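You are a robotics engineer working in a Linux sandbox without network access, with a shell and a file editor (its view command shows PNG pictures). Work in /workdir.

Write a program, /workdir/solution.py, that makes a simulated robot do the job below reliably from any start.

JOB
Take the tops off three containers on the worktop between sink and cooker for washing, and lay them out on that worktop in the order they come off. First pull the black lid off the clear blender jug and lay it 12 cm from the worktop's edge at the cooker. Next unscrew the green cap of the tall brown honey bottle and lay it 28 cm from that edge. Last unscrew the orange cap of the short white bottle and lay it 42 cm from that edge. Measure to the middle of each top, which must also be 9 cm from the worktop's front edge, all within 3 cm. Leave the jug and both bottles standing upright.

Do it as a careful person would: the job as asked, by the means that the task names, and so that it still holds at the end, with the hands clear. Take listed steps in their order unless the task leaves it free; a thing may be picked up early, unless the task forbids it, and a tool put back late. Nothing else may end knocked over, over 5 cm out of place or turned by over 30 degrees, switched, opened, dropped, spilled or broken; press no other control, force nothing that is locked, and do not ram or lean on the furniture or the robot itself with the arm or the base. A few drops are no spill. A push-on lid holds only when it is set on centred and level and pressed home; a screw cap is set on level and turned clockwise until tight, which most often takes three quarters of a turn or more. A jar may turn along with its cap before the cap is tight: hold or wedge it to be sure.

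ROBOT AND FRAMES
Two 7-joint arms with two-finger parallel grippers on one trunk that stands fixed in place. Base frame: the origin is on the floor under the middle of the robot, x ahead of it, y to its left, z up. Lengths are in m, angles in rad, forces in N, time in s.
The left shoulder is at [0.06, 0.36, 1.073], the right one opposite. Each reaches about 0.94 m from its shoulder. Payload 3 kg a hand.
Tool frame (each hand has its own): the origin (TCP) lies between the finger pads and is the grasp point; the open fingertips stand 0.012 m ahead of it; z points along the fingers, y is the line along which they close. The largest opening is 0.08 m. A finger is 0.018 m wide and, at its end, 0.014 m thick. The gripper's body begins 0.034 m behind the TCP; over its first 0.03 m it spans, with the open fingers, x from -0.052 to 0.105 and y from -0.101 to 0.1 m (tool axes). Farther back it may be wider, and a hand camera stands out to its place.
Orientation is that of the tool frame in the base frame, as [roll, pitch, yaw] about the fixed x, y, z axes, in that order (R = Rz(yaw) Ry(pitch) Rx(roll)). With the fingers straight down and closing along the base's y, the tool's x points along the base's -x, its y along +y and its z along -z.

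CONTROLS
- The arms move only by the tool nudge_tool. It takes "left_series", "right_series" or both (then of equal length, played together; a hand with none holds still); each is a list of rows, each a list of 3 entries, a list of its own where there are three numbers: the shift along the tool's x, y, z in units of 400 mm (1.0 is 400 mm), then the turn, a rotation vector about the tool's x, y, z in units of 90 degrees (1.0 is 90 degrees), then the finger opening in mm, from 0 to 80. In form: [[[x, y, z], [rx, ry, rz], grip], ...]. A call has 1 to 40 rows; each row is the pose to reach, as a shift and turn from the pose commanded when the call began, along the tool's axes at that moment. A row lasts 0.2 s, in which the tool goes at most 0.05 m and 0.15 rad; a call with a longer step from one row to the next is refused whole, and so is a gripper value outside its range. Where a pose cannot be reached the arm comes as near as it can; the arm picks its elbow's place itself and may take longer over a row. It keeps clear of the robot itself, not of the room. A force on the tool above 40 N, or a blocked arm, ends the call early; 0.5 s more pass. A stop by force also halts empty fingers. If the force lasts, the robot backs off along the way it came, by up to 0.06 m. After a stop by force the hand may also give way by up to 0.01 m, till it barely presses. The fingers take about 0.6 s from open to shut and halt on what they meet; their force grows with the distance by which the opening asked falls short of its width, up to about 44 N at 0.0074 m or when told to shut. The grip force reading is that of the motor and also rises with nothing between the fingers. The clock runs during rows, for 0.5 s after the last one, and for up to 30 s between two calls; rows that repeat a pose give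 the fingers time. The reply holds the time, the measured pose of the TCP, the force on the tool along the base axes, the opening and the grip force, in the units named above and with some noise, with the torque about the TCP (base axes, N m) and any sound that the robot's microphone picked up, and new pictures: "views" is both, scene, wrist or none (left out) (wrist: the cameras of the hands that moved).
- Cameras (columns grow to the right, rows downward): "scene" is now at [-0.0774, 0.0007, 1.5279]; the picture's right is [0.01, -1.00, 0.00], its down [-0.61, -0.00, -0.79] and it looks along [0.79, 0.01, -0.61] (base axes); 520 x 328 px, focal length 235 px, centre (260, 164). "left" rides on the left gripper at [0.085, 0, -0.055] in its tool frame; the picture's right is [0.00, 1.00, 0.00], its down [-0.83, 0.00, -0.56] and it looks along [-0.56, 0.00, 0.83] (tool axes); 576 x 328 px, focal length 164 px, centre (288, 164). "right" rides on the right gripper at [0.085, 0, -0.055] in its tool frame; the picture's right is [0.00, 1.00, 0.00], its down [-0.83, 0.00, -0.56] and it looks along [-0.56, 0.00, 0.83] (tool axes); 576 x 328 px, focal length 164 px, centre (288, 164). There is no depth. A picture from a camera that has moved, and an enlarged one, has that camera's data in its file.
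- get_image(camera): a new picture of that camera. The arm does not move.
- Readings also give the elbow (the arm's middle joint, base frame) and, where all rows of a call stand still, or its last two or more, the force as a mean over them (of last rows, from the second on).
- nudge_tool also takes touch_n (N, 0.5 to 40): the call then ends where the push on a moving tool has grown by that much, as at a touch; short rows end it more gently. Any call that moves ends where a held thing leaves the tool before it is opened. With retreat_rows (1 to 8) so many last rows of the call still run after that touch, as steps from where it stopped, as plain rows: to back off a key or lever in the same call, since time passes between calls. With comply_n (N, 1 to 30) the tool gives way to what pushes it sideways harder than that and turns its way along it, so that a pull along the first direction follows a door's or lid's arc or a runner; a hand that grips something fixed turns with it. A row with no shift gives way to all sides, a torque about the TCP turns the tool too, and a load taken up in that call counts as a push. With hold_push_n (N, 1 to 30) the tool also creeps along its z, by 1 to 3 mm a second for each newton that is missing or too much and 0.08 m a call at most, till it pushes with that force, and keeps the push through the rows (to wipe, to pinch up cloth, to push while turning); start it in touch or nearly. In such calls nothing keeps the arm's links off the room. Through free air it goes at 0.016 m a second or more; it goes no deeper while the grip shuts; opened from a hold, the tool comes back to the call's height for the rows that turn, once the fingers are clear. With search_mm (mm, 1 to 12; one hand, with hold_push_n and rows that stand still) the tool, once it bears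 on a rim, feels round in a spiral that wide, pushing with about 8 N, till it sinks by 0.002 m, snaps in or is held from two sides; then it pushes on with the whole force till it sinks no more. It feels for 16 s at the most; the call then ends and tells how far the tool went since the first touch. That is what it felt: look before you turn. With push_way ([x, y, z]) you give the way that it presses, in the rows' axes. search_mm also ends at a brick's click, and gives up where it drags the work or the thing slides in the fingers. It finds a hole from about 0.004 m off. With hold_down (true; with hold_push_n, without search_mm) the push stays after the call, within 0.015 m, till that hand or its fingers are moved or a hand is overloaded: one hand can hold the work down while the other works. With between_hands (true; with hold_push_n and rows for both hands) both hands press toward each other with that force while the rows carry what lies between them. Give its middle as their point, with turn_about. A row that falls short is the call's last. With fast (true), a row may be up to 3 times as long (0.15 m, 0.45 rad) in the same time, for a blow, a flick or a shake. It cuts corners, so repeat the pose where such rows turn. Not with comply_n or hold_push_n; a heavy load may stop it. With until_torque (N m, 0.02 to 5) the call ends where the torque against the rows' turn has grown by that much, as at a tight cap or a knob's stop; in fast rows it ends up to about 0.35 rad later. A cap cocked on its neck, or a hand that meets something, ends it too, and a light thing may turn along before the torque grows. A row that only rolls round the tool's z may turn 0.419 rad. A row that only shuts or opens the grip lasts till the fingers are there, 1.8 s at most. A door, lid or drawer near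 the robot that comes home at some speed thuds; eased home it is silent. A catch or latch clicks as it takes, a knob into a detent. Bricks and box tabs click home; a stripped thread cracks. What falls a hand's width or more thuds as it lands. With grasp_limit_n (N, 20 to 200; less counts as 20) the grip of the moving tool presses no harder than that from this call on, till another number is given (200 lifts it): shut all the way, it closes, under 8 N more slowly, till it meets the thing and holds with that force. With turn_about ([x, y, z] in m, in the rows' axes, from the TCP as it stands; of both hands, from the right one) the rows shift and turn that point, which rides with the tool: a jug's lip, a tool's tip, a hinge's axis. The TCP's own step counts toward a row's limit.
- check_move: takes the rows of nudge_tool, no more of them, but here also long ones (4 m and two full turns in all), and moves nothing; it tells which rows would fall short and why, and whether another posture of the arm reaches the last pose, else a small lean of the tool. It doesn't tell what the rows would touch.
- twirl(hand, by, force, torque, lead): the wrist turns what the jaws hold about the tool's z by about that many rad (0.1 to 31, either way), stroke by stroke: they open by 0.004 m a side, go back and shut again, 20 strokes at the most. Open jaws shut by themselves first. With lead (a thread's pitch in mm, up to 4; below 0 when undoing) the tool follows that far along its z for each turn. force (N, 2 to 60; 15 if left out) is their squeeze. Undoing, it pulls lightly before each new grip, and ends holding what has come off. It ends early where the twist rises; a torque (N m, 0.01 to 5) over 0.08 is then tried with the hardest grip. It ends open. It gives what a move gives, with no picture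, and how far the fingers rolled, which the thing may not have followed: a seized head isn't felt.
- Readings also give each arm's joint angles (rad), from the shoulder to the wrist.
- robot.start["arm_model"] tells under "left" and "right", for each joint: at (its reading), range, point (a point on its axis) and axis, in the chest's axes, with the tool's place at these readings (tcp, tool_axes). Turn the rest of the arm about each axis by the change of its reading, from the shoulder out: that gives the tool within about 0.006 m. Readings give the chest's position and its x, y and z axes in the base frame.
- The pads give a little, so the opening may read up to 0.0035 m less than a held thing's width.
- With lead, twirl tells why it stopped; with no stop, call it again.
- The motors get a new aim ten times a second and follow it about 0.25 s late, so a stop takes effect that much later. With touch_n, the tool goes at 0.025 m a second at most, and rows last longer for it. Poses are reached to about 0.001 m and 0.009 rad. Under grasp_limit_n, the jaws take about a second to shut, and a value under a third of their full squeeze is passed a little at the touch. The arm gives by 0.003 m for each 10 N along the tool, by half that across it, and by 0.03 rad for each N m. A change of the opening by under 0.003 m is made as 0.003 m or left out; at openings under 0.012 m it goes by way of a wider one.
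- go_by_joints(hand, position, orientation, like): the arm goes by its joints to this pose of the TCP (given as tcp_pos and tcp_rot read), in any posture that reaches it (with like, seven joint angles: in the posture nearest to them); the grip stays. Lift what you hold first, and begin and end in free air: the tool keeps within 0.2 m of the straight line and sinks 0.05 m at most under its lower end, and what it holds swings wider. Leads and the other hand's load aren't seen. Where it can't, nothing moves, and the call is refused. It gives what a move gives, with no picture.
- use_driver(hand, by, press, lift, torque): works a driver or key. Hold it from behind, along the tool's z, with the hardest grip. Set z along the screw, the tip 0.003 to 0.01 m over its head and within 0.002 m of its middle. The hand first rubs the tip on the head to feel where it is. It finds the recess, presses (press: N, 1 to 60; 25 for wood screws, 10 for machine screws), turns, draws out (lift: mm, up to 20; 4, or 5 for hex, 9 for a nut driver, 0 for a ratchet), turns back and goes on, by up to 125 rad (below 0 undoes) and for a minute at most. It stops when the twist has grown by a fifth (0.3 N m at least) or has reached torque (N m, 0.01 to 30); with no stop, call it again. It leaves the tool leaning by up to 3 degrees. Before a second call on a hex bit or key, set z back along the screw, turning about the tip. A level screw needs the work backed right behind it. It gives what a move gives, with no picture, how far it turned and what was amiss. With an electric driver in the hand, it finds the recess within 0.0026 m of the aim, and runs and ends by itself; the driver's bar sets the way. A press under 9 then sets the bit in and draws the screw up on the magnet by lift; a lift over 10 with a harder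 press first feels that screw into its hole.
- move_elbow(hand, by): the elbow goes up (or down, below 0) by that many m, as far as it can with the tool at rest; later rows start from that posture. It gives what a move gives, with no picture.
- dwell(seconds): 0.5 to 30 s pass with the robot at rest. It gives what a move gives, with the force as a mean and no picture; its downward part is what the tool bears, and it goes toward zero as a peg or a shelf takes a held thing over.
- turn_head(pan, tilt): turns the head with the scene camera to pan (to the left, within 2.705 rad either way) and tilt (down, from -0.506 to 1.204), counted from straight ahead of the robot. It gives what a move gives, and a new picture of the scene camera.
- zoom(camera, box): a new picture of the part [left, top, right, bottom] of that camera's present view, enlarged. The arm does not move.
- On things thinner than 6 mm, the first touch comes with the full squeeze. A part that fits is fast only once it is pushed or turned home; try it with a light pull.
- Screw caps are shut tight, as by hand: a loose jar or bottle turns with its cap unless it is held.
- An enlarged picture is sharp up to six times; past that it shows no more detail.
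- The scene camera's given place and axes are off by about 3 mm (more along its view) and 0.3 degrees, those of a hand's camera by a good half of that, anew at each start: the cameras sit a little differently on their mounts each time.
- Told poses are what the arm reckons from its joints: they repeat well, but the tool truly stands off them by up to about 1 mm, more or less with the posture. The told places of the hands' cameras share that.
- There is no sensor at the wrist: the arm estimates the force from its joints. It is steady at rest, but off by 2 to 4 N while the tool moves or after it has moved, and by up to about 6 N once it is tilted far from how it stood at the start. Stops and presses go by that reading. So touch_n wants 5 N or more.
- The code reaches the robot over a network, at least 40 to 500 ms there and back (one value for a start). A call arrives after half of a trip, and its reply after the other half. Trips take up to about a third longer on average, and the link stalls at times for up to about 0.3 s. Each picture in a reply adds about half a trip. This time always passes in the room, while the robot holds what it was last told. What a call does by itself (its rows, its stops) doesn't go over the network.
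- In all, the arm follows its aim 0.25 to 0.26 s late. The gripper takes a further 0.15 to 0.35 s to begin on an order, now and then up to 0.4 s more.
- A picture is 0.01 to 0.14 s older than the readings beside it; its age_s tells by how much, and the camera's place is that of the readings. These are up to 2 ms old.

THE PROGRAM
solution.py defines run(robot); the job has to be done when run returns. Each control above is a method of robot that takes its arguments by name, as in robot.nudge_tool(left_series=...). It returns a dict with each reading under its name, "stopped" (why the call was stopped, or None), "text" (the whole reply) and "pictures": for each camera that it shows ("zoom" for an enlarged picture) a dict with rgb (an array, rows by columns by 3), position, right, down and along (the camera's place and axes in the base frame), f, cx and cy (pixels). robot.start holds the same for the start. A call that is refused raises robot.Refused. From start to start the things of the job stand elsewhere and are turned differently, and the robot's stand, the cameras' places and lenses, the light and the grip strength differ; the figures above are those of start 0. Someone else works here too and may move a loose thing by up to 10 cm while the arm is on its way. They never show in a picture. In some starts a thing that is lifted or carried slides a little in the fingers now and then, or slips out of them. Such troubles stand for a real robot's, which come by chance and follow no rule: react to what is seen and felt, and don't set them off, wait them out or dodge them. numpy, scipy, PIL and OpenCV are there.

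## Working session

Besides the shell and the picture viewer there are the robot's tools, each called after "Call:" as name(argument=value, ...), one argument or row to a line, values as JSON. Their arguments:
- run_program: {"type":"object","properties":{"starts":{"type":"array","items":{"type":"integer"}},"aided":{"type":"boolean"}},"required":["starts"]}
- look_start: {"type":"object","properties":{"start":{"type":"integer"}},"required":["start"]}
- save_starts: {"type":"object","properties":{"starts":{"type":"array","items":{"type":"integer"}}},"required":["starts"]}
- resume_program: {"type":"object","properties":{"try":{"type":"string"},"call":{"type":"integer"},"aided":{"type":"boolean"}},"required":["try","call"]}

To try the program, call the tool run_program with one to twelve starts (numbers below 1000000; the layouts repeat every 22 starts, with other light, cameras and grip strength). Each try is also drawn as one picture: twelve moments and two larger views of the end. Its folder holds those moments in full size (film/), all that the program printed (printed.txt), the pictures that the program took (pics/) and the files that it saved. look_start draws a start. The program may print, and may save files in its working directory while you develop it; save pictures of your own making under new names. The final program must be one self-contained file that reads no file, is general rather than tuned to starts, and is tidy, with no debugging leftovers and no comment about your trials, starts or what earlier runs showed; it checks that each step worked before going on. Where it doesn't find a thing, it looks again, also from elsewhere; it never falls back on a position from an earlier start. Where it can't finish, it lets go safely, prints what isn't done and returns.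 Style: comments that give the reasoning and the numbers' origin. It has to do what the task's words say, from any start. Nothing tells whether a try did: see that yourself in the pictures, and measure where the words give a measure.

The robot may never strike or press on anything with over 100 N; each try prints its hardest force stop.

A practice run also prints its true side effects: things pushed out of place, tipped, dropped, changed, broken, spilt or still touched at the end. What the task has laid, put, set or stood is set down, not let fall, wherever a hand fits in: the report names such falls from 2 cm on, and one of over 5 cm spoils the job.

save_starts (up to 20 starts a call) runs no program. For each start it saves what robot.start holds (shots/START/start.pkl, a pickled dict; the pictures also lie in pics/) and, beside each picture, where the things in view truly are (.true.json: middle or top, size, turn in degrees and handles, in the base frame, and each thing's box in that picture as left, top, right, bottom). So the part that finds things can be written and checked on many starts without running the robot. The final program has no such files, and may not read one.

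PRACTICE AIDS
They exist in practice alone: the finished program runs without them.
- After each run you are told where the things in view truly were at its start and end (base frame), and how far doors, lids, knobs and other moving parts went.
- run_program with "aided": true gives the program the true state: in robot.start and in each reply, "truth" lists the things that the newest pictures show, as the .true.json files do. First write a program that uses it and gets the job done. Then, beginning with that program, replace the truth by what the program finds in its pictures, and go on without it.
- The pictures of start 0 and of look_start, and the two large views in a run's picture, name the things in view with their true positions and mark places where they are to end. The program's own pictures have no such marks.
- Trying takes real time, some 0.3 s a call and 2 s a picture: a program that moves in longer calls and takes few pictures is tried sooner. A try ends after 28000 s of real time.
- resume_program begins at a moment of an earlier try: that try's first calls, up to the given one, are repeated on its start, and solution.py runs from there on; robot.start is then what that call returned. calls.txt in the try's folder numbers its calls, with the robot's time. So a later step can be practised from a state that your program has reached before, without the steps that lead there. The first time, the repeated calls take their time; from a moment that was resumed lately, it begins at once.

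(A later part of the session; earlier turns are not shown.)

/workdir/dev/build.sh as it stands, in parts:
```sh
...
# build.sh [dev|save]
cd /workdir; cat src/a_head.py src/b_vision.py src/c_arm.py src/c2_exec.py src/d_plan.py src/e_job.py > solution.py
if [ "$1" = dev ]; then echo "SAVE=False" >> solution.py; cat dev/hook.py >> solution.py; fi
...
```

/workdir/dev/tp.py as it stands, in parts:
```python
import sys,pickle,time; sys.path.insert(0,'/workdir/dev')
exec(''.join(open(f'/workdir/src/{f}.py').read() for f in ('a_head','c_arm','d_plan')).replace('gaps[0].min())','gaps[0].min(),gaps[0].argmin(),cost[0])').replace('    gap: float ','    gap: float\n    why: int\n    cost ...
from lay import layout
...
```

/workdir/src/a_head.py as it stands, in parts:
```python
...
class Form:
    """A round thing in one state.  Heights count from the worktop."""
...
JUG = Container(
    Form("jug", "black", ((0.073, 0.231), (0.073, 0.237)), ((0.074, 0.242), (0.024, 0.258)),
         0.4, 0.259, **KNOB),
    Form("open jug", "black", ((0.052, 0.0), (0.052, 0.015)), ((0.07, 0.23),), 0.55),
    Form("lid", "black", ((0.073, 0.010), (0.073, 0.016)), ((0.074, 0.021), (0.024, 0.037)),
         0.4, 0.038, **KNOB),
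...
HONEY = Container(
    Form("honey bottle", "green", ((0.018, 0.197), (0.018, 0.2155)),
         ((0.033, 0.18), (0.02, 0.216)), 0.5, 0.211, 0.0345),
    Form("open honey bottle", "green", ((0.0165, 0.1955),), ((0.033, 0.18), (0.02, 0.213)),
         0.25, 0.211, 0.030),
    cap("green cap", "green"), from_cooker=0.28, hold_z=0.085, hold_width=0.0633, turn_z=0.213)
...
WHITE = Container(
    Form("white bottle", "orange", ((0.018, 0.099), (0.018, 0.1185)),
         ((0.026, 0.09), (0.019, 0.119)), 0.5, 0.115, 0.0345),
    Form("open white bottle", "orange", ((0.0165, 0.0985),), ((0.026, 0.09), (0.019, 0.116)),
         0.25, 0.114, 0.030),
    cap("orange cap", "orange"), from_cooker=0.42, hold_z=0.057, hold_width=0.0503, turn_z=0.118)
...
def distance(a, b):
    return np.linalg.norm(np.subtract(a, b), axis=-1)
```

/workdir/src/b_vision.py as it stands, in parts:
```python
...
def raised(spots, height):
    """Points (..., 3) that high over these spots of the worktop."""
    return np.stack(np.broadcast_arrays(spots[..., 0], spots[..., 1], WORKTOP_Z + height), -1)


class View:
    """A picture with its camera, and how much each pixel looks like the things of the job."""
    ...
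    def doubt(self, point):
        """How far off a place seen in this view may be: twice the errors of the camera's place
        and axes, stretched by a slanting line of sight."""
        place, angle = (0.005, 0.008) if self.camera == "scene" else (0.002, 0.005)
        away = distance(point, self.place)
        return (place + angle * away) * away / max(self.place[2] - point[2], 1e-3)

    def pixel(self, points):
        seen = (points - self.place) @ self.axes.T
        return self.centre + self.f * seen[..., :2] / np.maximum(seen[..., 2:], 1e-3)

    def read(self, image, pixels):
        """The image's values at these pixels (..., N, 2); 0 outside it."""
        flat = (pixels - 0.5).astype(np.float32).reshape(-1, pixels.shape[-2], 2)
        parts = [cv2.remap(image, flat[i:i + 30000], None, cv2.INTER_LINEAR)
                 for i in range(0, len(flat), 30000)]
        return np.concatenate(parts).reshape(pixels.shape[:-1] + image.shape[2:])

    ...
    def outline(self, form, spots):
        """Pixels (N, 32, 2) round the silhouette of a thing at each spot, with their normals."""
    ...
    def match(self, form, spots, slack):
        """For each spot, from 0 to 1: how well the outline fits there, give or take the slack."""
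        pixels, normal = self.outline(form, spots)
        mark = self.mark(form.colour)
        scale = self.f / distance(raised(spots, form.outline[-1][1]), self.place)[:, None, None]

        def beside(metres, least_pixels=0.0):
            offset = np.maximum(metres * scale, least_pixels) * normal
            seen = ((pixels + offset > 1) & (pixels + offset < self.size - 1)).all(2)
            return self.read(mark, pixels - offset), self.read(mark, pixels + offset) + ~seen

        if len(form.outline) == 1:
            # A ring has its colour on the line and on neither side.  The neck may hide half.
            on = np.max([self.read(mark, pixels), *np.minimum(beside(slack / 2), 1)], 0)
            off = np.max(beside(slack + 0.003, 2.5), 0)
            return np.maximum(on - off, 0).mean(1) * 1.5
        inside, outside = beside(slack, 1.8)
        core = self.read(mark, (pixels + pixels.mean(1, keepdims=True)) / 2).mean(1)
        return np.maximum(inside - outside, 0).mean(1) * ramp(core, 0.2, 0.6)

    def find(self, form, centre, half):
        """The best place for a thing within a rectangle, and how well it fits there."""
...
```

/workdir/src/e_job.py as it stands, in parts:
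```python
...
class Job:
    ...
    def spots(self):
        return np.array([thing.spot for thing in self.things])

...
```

```bash
cd /workdir && python - <<'E'
import pickle,glob,numpy as np
np.set_printoptions(precision=1,suppress=True)
for d in sorted(glob.glob('runs/01[12]_*')):
    V=pickle.load(open(d+'/views.pkl','rb'))
    o={}
    for v in V:
        if v['camera']!='scene' and not v['zoomed']: o.setdefault(v['camera'],[]).append(np.array(v['mount'])*1000)
    print(d, {k:(x[0],x[-1]) for k,x in o.items()}, V[1]['picture']['f'])
E
grep -v 'fork\|spoon' runs/012_start7/log.txt | awk '/== unscrew honey/{f=1} /== carry open honey/{f=0} f' | grep -v ' see ' | cut -c1-150 | grep -A1 'TRUE honey bottle \[' ; cat runs/012_start12/calls.txt | tail -32 | cut -c1-170
```

```text
runs/011_start0 {'right': (array([ 0.2, -0.4,  0.4]), array([ 0.3, -0.4,  0.4])), 'left': (array([-0.5, -2.1, -0.3]), array([-0.4, -2.2, -0.5]))} 163.8
runs/011_start1 {'right': (array([-0.5,  1.5, -1.4]), array([-0.4,  1.5, -1.3])), 'left': (array([-0.3,  0.1, -2.2]), array([-0.2,  0. , -2.3]))} 163.8
runs/011_start2 {'right': (array([-1.3, -2. , -1. ]), array([ 1. , -0.1,  2.8])), 'left': (array([ 0.4, -0.7,  1.4]), array([ 0.5, -0.6,  1.5]))} 163.8
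runs/011_start3 {'right': (array([-0.1, -1.1, -0. ]), array([ 0. , -1.2,  0. ])), 'left': (array([1.4, 2.2, 1.7]), array([1.4, 2.2, 1.7]))} 163.8
runs/011_start5 {'right': (array([0.6, 1.1, 0.8]), array([0.7, 1.1, 0.9])), 'left': (array([-0.8, -0.4,  2. ]), array([-0.7, -0.5,  1.9]))} 163.8
runs/011_start6 {'right': (array([ 1.3,  0.7, -0.4]), array([ 1.3,  0.7, -0.4])), 'left': (array([-0.5,  0.7,  0.3]), array([-0.4,  0.7,  0.2]))} 163.8
runs/012_start10 {'right': (array([ 1.2, -0.9, -0. ]), array([ 1.2, -0.8,  0.2])), 'left': (array([-0.6,  0.3, -2. ]), array([-0.5,  0.3, -2. ]))} 163.8
runs/012_start11 {'right': (array([-2.3, -0.3, -0.8]), array([-0.2,  1.2,  2.8])), 'left': (array([-0.1, -0.1,  4.4]), array([-0. , -0.2,  4.4]))} 163.8
runs/012_start12 {'right': (array([ 0.6, -0.2, -2.1]), array([ 0.7, -0.3, -2.1])), 'left': (array([-0.2, -1.1,  0.9]), array([-0.1, -1.1,  0.9]))} 163.8
runs/012_start13 {'right': (array([-0.7,  0.4, -5.8]), array([-0.6,  0.4, -5.8])), 'left': (array([-0.5,  1. ,  0.9]), array([-0.4,  0.9,  0.9]))} 163.8
runs/012_start14 {'right': (array([0. , 1.7, 1. ]), array([0. , 1.7, 0.9])), 'left': (array([-0.4,  0.5, -1.4]), array([-0.4,  0.4, -1.5]))} 163.8
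runs/012_start7 {'right': (array([-1.7, -1.3,  1.1]), array([-1.6, -1.2,  1.1])), 'left': (array([ 1.1, -0.5, -1.1]), array([ 1.2, -0.5, -1.1]))} 163.8
runs/012_start8 {'right': (array([-0.8,  0.2,  0.4]), array([-0.8,  0.2,  0.3])), 'left': (array([-0.5,  0.4,  1.4]), array([-0.5,  0.4,  1.4]))} 163.8
runs/012_start9 {'right': (array([-0.8,  0.6, -1.8]), array([-0.7,  0.6, -1.8])), 'left': (array([-0.4,  0.8, -0. ]), array([-0.5,  0.9,  0. ]))} 163.8
      TRUE honey bottle [0.714, 0.157, 1.006] 38.0 0
 149.0 r nudge 2  p=0.7125 0.1499 0.9851 F=1 -1 2 oF=1 0 -2 w=0.08 g=0.0 q=1.05 0.83 -0.38 1.46 -2.09 0.78 -0.55 
145 274.8 s nudge_tool
146 276.9 s nudge_tool
147 278.9 s nudge_tool
148 280.9 s nudge_tool
149 282.8 s nudge_tool
150 284.3 s nudge_tool
151 285.7 s nudge_tool
152 287.4 s nudge_tool
153 292.1 s nudge_tool
154 295.9 s nudge_tool
155 298.3 s nudge_tool
156 299.9 s nudge_tool
157 301.4 s nudge_tool
158 301.6 s get_image
159 302.1 s zoom
160 305.2 s nudge_tool
161 310.6 s go_by_joints
162 310.8 s get_image
163 311.2 s zoom
164 314.0 s nudge_tool
165 314.2 s get_image
166 314.7 s zoom
167 317.4 s nudge_tool
168 319.6 s nudge_tool
169 320.7 s nudge_tool
170 321.8 s nudge_tool
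171 323.9 s nudge_tool
172 325.6 s nudge_tool
173 327.2 s nudge_tool
174 327.4 s get_image
175 328.0 s zoom
176 330.4 s nudge_tool
```

```bash
cd /workdir && cat > solution.py <<'E'
import numpy as np
def run(robot):
    def show(tag, r):
        r2 = robot.get_image(camera='left')
        t=[t for t in r2.get('truth',[]) if t['name']=='sweetener bottle cap']
        print(tag, r['clock'], r['left_gripper_width'], r['left_grasp_force'], r['left_tcp_pos'], t and t[0]['centre'], r['stopped'])
    def g(o,n=1): return robot.nudge_tool(left_series=[[[0,0,0],[0,0,0],o]]*n)
    show('start', robot.dwell(seconds=0.5))
    for o in (31, 35, 38, 42, 50, 60, 80): show(o, g(o))
E
```

```text
(no output)
```

Call:
resume_program(
  try="012_start12",
  call=155,
  aided=true,
)

```text
start 12: the program ran to its end; ended at 311 s after 16 calls; force stops 0; side effects: none; picture: runs/013_start12/film.png
truly, at the start (base frame, m): blender lid middle [0.85, -0.148, 1.14], turned -105.0 degrees; sink worktop top [0.78, 0.02, 0.9], turned -90.0 degrees; honey bottle middle [0.914, 0.008, 1.006], turned -120.0 degrees; honey bottle cap middle [0.914, 0.008, 1.108], turned -120.0 degrees; sweetener bottle middle [0.702, 0.256, 0.958], turned -38.0 degrees; sweetener bottle cap middle [0.702, 0.256, 1.011], turned -38.0 degrees
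truly, at the end (base frame, m): blender lid middle [0.663, -0.217, 0.918], turned -105.0 degrees; sink worktop top [0.78, 0.02, 0.9], turned -90.0 degrees; honey bottle middle [0.914, 0.008, 1.006], turned -114.0 degrees; honey bottle cap middle [0.661, -0.056, 0.908], turned -90.0 degrees; sweetener bottle middle [0.701, 0.257, 0.958], turned -37.0 degrees; sweetener bottle cap middle [0.663, 0.083, 0.908], turned -91.0 degrees; cutlery drawer middle [0.772, -0.016, 0.738], slid to 0.0 (shut 0.0, open 0.39); blender jug middle [0.85, -0.175, 1.015], turned -90.0 degrees; utensil drawer middle [0.772, -0.016, 0.545], slid to 0.0 (shut 0.0, open 0.39); travel cup middle [1.06, -0.063, 0.954], turned -90.0 degrees; travel cup lid middle [1.06, -0.063, 1.014], turned -90.0 degrees; front left burner knob middle [0.531, -0.43, 0.838], turned to 0.0 degrees (shut 0.0, open 160.0)
truly, parts that move: cutlery drawer slides from 0 (shut) to 390 (open) mm: 0 at the start, 0 to 0 on the way, 0 at the end; front left burner knob turns from 0 (shut) to 160 (open) degrees: 0 at the start, 0 to 0 on the way, 0 at the end; back left burner knob turns from 0 (shut) to 160 (open) degrees: 0 at the start, 0 to 0 on the way, 0 at the end; soap dispenser pump slides from 0 (shut) to 13 (open) mm: -0 at the start, -0 to -0 on the way, -0 at the end; utensil drawer slides from 0 (shut) to 390 (open) mm: 0 at the start, 0 to 0 on the way, 0 at the end; cold tap turns from 0 (shut) to 70 (open) degrees: 0 at the start, 0 to 0 on the way, 0 at the end
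start 299.4 0.0347 42.7 [0.6627, 0.0823, 0.914] [0.663, 0.083, 0.908] None
31 301.1 0.0349 26.5 [0.6627, 0.0823, 0.914] [0.663, 0.083, 0.908] None
35 302.9 0.0355 2.6 [0.6627, 0.0823, 0.9145] [0.663, 0.083, 0.908] None
38 304.5 0.0384 0.0 [0.6626, 0.0823, 0.9135] [0.663, 0.083, 0.908] None
42 306.1 0.0424 0.1 [0.6627, 0.0823, 0.9137] [0.663, 0.083, 0.908] None
50 307.7 0.0504 0.0 [0.6627, 0.0823, 0.9137] [0.663, 0.083, 0.908] None
60 309.2 0.0605 0.1 [0.6627, 0.0823, 0.9137] [0.663, 0.083, 0.908] None
80 310.5 0.08 0.1 [0.6627, 0.0823, 0.9137] [0.663, 0.083, 0.908] None
```

```bash
cd /workdir && cat > solution.py <<'E'
import numpy as np
def run(robot):
    def show(tag, r):
        r2 = robot.get_image(camera='left')
        t=[t for t in r2.get('truth',[]) if t['name']=='sweetener bottle cap']
        print(tag, r['clock'], r['left_gripper_width'], r['left_grasp_force'], r['left_tcp_pos'], t and t[0]['centre'], r['stopped'])
    def g(*os): return robot.nudge_tool(left_series=[[[0,0,0],[0,0,0],o] for o in os])
    for k in range(2):
        show('staged', g(31,35,39,80)); show('shut', g(0,0))
    for k in range(2):
        show('two', g(35,80)); show('shut', g(0,0))
    for k in range(2):
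        show('direct', g(80,80)); show('shut', g(0,0))
E
```

```text
(no output)
```

Call:
resume_program(
  try="012_start12",
  call=155,
  aided=true,
)

```text
start 12: the program ran to its end; ended at 325 s after 24 calls; force stops 0; side effects: sweetener/cap is still touched; picture: runs/014_start12/film.png
truly, at the start (base frame, m): blender lid middle [0.85, -0.148, 1.14], turned -105.0 degrees; sink worktop top [0.78, 0.02, 0.9], turned -90.0 degrees; honey bottle middle [0.914, 0.008, 1.006], turned -120.0 degrees; honey bottle cap middle [0.914, 0.008, 1.108], turned -120.0 degrees; sweetener bottle middle [0.702, 0.256, 0.958], turned -38.0 degrees; sweetener bottle cap middle [0.702, 0.256, 1.011], turned -38.0 degrees
truly, at the end (base frame, m): blender lid middle [0.663, -0.217, 0.918], turned -105.0 degrees; sink worktop top [0.78, 0.02, 0.9], turned -90.0 degrees; honey bottle middle [0.914, 0.008, 1.006], turned -114.0 degrees; honey bottle cap middle [0.661, -0.056, 0.908], turned -90.0 degrees; sweetener bottle middle [0.701, 0.257, 0.958], turned -37.0 degrees; sweetener bottle cap middle [0.663, 0.083, 0.908], turned -91.0 degrees; cutlery drawer middle [0.772, -0.016, 0.738], slid to 0.0 (shut 0.0, open 0.39); blender jug middle [0.85, -0.175, 1.015], turned -90.0 degrees; utensil drawer middle [0.772, -0.016, 0.545], slid to 0.0 (shut 0.0, open 0.39); travel cup middle [1.06, -0.063, 0.954], turned -90.0 degrees; travel cup lid middle [1.06, -0.063, 1.014], turned -90.0 degrees; front left burner knob middle [0.531, -0.43, 0.838], turned to 0.0 degrees (shut 0.0, open 160.0)
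truly, parts that move: cutlery drawer slides from 0 (shut) to 390 (open) mm: 0 at the start, 0 to 0 on the way, 0 at the end; utensil drawer slides from 0 (shut) to 390 (open) mm: 0 at the start, 0 to 0 on the way, 0 at the end; front left burner knob turns from 0 (shut) to 160 (open) degrees: 0 at the start, 0 to 0 on the way, 0 at the end
staged 300.9 0.0798 0.0 [0.6625, 0.0823, 0.9139] [0.663, 0.083, 0.908] None
shut 302.9 0.0349 43.1 [0.6625, 0.0823, 0.9139] [0.663, 0.083, 0.908] None
staged 306.3 0.0798 0.0 [0.6625, 0.0823, 0.9138] [0.663, 0.083, 0.908] None
shut 308.4 0.0349 42.7 [0.6625, 0.0824, 0.9138] [0.663, 0.083, 0.908] None
two 310.3 0.0798 0.0 [0.6625, 0.0823, 0.9138] [0.663, 0.083, 0.908] None
shut 312.2 0.0347 43.0 [0.6625, 0.0823, 0.9138] [0.663, 0.083, 0.908] None
two 313.7 0.0798 0.0 [0.6625, 0.0823, 0.9139] [0.665, 0.081, 0.908] None
shut 316.2 0.0347 43.1 [0.6625, 0.0823, 0.9143] [0.663, 0.083, 0.908] None
direct 318.1 0.08 0.1 [0.6625, 0.0823, 0.9143] [0.663, 0.083, 0.908] None
shut 320.2 0.0347 42.7 [0.6624, 0.0823, 0.9142] [0.663, 0.083, 0.908] None
direct 322.3 0.0798 0.1 [0.6624, 0.0823, 0.9143] [0.663, 0.083, 0.908] None
shut 324.2 0.0347 42.8 [0.6625, 0.0823, 0.9143] [0.663, 0.083, 0.908] None
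```

```bash
cd /workdir && cat > dev/tl.py <<'E'
import pickle,glob,sys
exec(''.join(open(f'/workdir/src/{f}.py').read() for f in ('a_head','b_vision')))
from PIL import Image
name=sys.argv[1]; form={f.name:f for c in (JUG,HONEY,WHITE) for f in (c.closed,c.opened,c.top)}[name]
rows=[]
for d in sorted(glob.glob('/workdir/runs/01[12]_*')):
    for i,v in enumerate(pickle.load(open(d+'/views.pkl','rb'))):
        t=[t for t in v['things'] if t[0]==name and t[1] is not None]
        if not t or v['zoomed'] and v['camera']!='scene': continue
        V=View(v['picture'],v['camera'],v['mount'],v['white']); c=t[0][1]
        if name=='lid' and t[0][2]['centre'][2]>0.93: continue
        s,f=V.find(form,c,0.025); db=V.doubt(raised(s,form.outline[-1][1]))
        if db<V.worst_doubt: rows.append((distance(s,c),f,db,d[-11:],i,V,s,c,v['picture']['rgb']))
E=np.array([r[:3] for r in rows])
for lo,hi in ((0,.1),(.1,.2),(.2,.3),(.3,.4),(.4,.5),(.5,.6),(.6,.7),(.7,.8),(.8,2)):
    m=(E[:,1]>=lo)&(E[:,1]<hi)
    if m.any(): print(lo,hi,m.sum(),'err mm',np.percentile(E[m,0]*1000,[50,90,100]).round(0))
sel=sorted([r for r in rows if r[1]>0.4],key=lambda r:-r[0])[:6] if name=='lid' else [r for r in rows if r[1]>0.12][::14][:9]
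ims=[]
for e,f,db,d,i,V,s,c,rgb in sel:
    im=rgb.copy()
    for p in V.outline(form,s[None])[0][0]: cv2.circle(im,tuple(map(int,p)),1,(255,0,0),-1)
    cv2.putText(im,f'{d} {i} e{e*1000:.0f} f{f:.2f}',(5,15),0,0.5,(255,255,0)); ims.append(cv2.resize(im,(576,328)))
while len(ims)%3: ims.append(0*ims[0])
Image.fromarray(np.vstack([np.hstack(ims[i:i+3]) for i in range(0,len(ims),3)])).save(f'/workdir/dev/m{int(name!="lid")}.png')
E
python dev/tl.py lid; python dev/tl.py 'open jug'
```

```text
0 0.1 104 err mm [35. 38. 53.]
0.1 0.2 15 err mm [21. 34. 39.]
0.2 0.3 22 err mm [ 8. 31. 40.]
0.3 0.4 38 err mm [ 5. 17. 31.]
0.4 0.5 25 err mm [ 7. 12. 33.]
0.5 0.6 24 err mm [ 6.  9. 12.]
0.6 0.7 24 err mm [ 3.  7. 10.]
0.7 0.8 16 err mm [3. 5. 5.]
0.8 2 5 err mm [3. 4. 4.]
0 0.1 169 err mm [35. 35. 50.]
0.1 0.2 37 err mm [25. 46. 49.]
0.2 0.3 41 err mm [12. 29. 40.]
0.3 0.4 33 err mm [ 4. 19. 55.]
0.4 0.5 11 err mm [3. 4. 6.]
```

View /workdir/dev/m0.png

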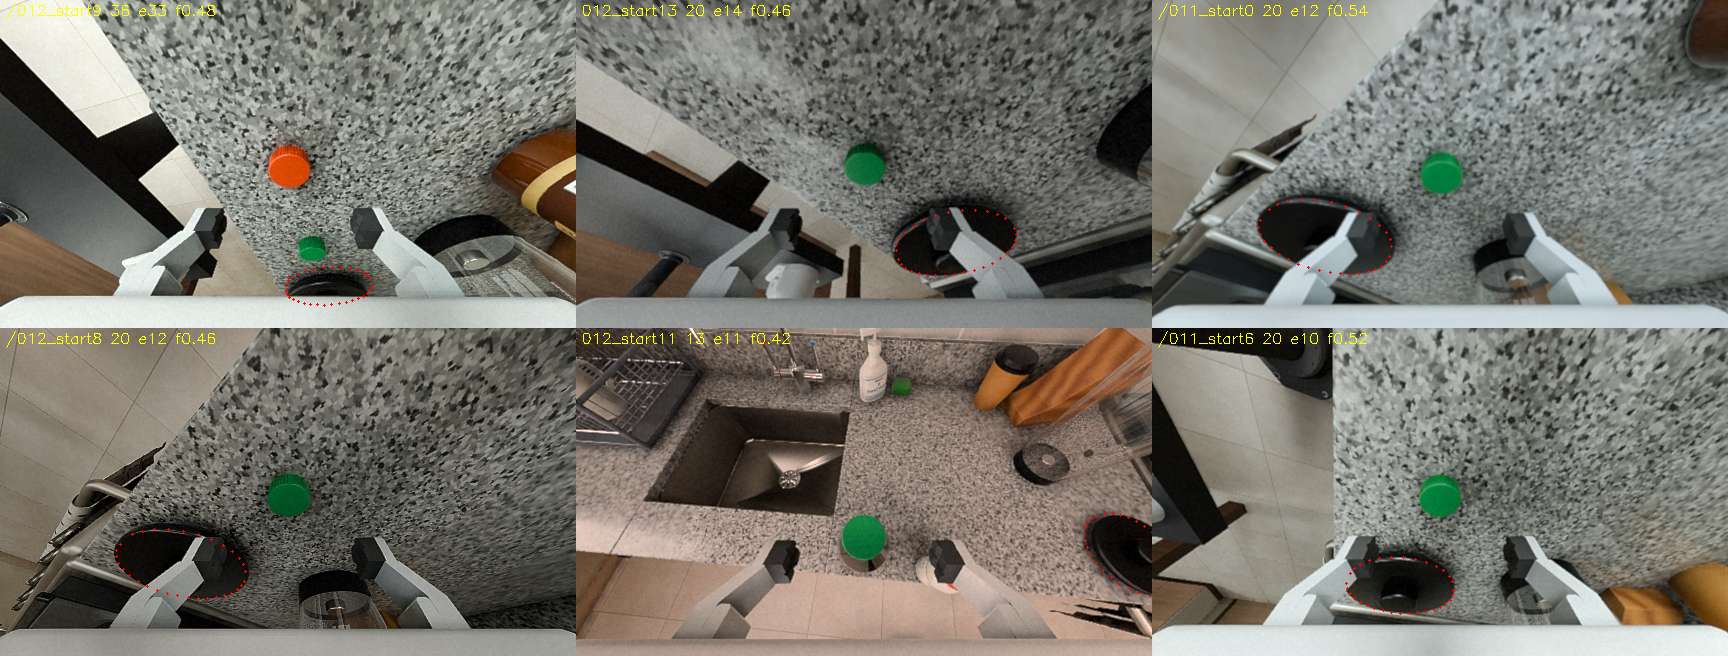

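View /workdir/dev/m1.png

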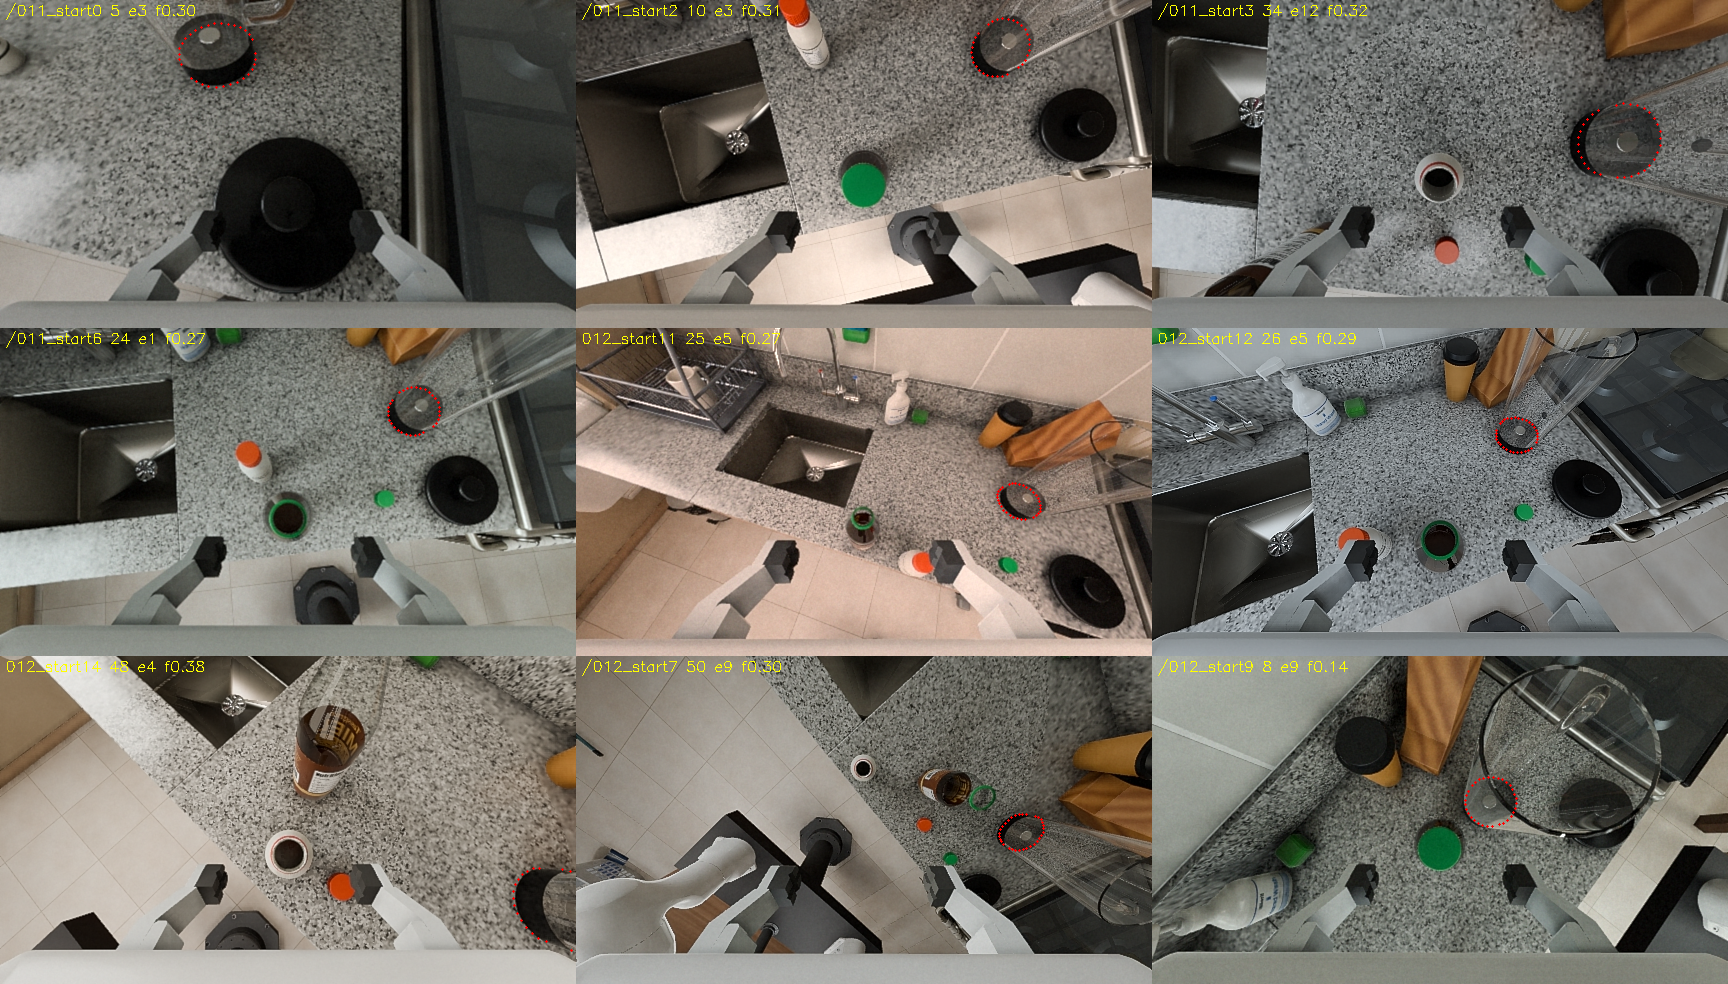

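```bash
cd /workdir && cat > dev/tj.py <<'E'
import pickle,glob,sys
src=''.join(open(f'/workdir/src/{f}.py').read() for f in ('a_head','b_vision'))
exec(src.replace('beside(slack + 0.003, 2.5)','beside(slack + K * form.outline[0][0], 2.5)'))
VS=[]
for d in sorted(glob.glob('/workdir/runs/01[12]_*')):
    for i,v in enumerate(pickle.load(open(d+'/views.pkl','rb'))):
        t=[t for t in v['things'] if t[0]=='open jug' and t[1] is not None]
        if not t or v['zoomed'] and v['camera']!='scene' or i%2: continue
        V=View(v['picture'],v['camera'],v['mount'],v['white']); c=t[0][1]
        if V.doubt(raised(c,0.01))<V.worst_doubt: VS.append((V,c,d[-10:],i))
print(len(VS))
for r,h,K in ((0.052,0.011,0.18),(0.053,0.013,0.18),(0.053,0.013,0.27),(0.055,0.013,0.2)):
    form=Form('j','black',((r,h),),(),0); E=[]
    for V,c,d,i in VS:
        s,f=V.find(form,c,0.025); s2,f2=V.find(form,c,0.13)
        E.append((distance(s,c),f,distance(s2,c),f2))
    E=np.array(E); print(r,h,K)
    for lo,hi in ((.2,.3),(.3,.4),(.4,.5),(.5,.6),(.6,2)):
        m=(E[:,1]>=lo)&(E[:,1]<hi); m2=(E[:,3]>=lo)&(E[:,3]<hi)
        if m.any(): print('  ',lo,hi,m.sum(),'err mm',np.percentile(E[m,0]*1000,[50,90,100]).round(0),'wide',m2.sum(),'false',(E[m2,2]>0.025).sum())
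E
python dev/tj.py
```

```text
235
0.052 0.011 0.18
   0.2 0.3 22 err mm [13. 40. 43.] wide 58 false 53
   0.3 0.4 24 err mm [ 5. 29. 45.] wide 54 false 41
   0.4 0.5 19 err mm [ 3. 11. 45.] wide 21 false 6
   0.5 0.6 8 err mm [ 3. 15. 36.] wide 10 false 3
0.053 0.013 0.18
   0.2 0.3 18 err mm [11. 39. 42.] wide 57 false 51
   0.3 0.4 30 err mm [ 4. 37. 44.] wide 46 false 31
   0.4 0.5 18 err mm [ 2.  4. 26.] wide 22 false 7
   0.5 0.6 8 err mm [ 3. 11. 25.] wide 10 false 3
   0.6 2 1 err mm [5. 5. 5.] wide 2 false 1
0.053 0.013 0.27
   0.2 0.3 22 err mm [13. 32. 42.] wide 49 false 46
   0.3 0.4 31 err mm [ 5. 30. 44.] wide 52 false 32
   0.4 0.5 19 err mm [ 3.  6. 23.] wide 27 false 9
   0.5 0.6 14 err mm [ 2.  7. 28.] wide 12 false 2
   0.6 2 3 err mm [5. 6. 6.] wide 5 false 2
0.055 0.013 0.2
   0.2 0.3 29 err mm [11. 37. 60.] wide 59 false 54
   0.3 0.4 25 err mm [ 6. 28. 38.] wide 42 false 26
   0.4 0.5 21 err mm [ 3.  6. 40.] wide 27 false 10
   0.5 0.6 7 err mm [4. 5. 7.] wide 8 false 0
   0.6 2 2 err mm [14. 20. 22.] wide 3 false 2
```

```bash
cd /workdir && cat > dev/tj.py <<'E'
import pickle,glob,sys
src=''.join(open(f'/workdir/src/{f}.py').read() for f in ('a_head','b_vision'))
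exec(src)
def match(self, form, spots, slack):
    radius, height = form.outline[0]
    mark = self.mark(form.colour)
    bearing = np.arctan2(*(self.place[:2] - spots).T[::-1])[:, None] + np.linspace(-A, A, 16)
    outward = np.dstack([np.cos(bearing), np.sin(bearing)])
    def at(r, z):
        pixels = self.pixel(raised(spots[:, None] + r * outward, z))
        seen = ((pixels > 1) & (pixels < self.size - 1)).all(2)
        return self.read(mark, pixels), seen
    on = at(radius, height)[0]
    b, s1 = at(radius + slack + B, 0.0); a, s2 = at(radius - slack - C, H)
    return (np.maximum(on - np.maximum(b, W * a), 0) * s1 * s2).mean(1)
View.match = match
VS=[]
for d in sorted(glob.glob('/workdir/runs/01[12]_*')):
    for i,v in enumerate(pickle.load(open(d+'/views.pkl','rb'))):
        t=[t for t in v['things'] if t[0]=='open jug' and t[1] is not None]
        if not t or v['zoomed'] and v['camera']!='scene' or i%2: continue
        V=View(v['picture'],v['camera'],v['mount'],v['white']); c=t[0][1]
        if V.doubt(raised(c,0.01))<V.worst_doubt: VS.append((V,c,d[-10:],i))
print(len(VS))
for r,h,A,B,C,H,W in ((0.053,0.012,1.3,0.002,0.0,0.028,1),(0.053,0.012,1.3,0.002,0.005,0.03,0.6),(0.053,0.010,1.1,0.002,0.01,0.03,0.6)):
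    form=Form('j','black',((r,h),),(),0); E=[]
    for V,c,d,i in VS:
        s,f=V.find(form,c,0.025); s2,f2=V.find(form,c,0.13)
        E.append((distance(s,c),f,distance(s2,c),f2))
    E=np.array(E); print(r,h,A,B,C,H,W)
    for lo,hi in ((.3,.4),(.4,.5),(.5,.6),(.6,.7),(.7,2)):
        m=(E[:,1]>=lo)&(E[:,1]<hi); m2=(E[:,3]>=lo)&(E[:,3]<hi)
        if m.any(): print('  ',lo,hi,m.sum(),'err mm',np.percentile(E[m,0]*1000,[50,90,100]).round(0),'wide',m2.sum(),'false',(E[m2,2]>0.025).sum())
E
python dev/tj.py
```

```text
235
0.053 0.012 1.3 0.002 0.0 0.028 1
   0.3 0.4 34 err mm [3. 5. 6.] wide 36 false 3
   0.4 0.5 29 err mm [3. 5. 7.] wide 32 false 4
   0.5 0.6 14 err mm [2. 5. 5.] wide 14 false 0
   0.6 0.7 4 err mm [4. 5. 5.] wide 4 false 0
0.053 0.012 1.3 0.002 0.005 0.03 0.6
   0.3 0.4 20 err mm [ 7. 12. 13.] wide 20 false 5
   0.4 0.5 25 err mm [ 4. 11. 17.] wide 33 false 9
   0.5 0.6 32 err mm [ 3.  8. 16.] wide 32 false 1
   0.6 0.7 21 err mm [ 2.  4. 10.] wide 21 false 0
0.053 0.01 1.1 0.002 0.01 0.03 0.6
   0.3 0.4 17 err mm [ 5. 13. 26.] wide 24 false 11
   0.4 0.5 22 err mm [ 7. 12. 17.] wide 22 false 4
   0.5 0.6 24 err mm [ 3.  4. 15.] wide 28 false 6
   0.6 0.7 27 err mm [ 2.  6. 11.] wide 29 false 0
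   0.7 2 12 err mm [2. 5. 7.] wide 11 false 0
```

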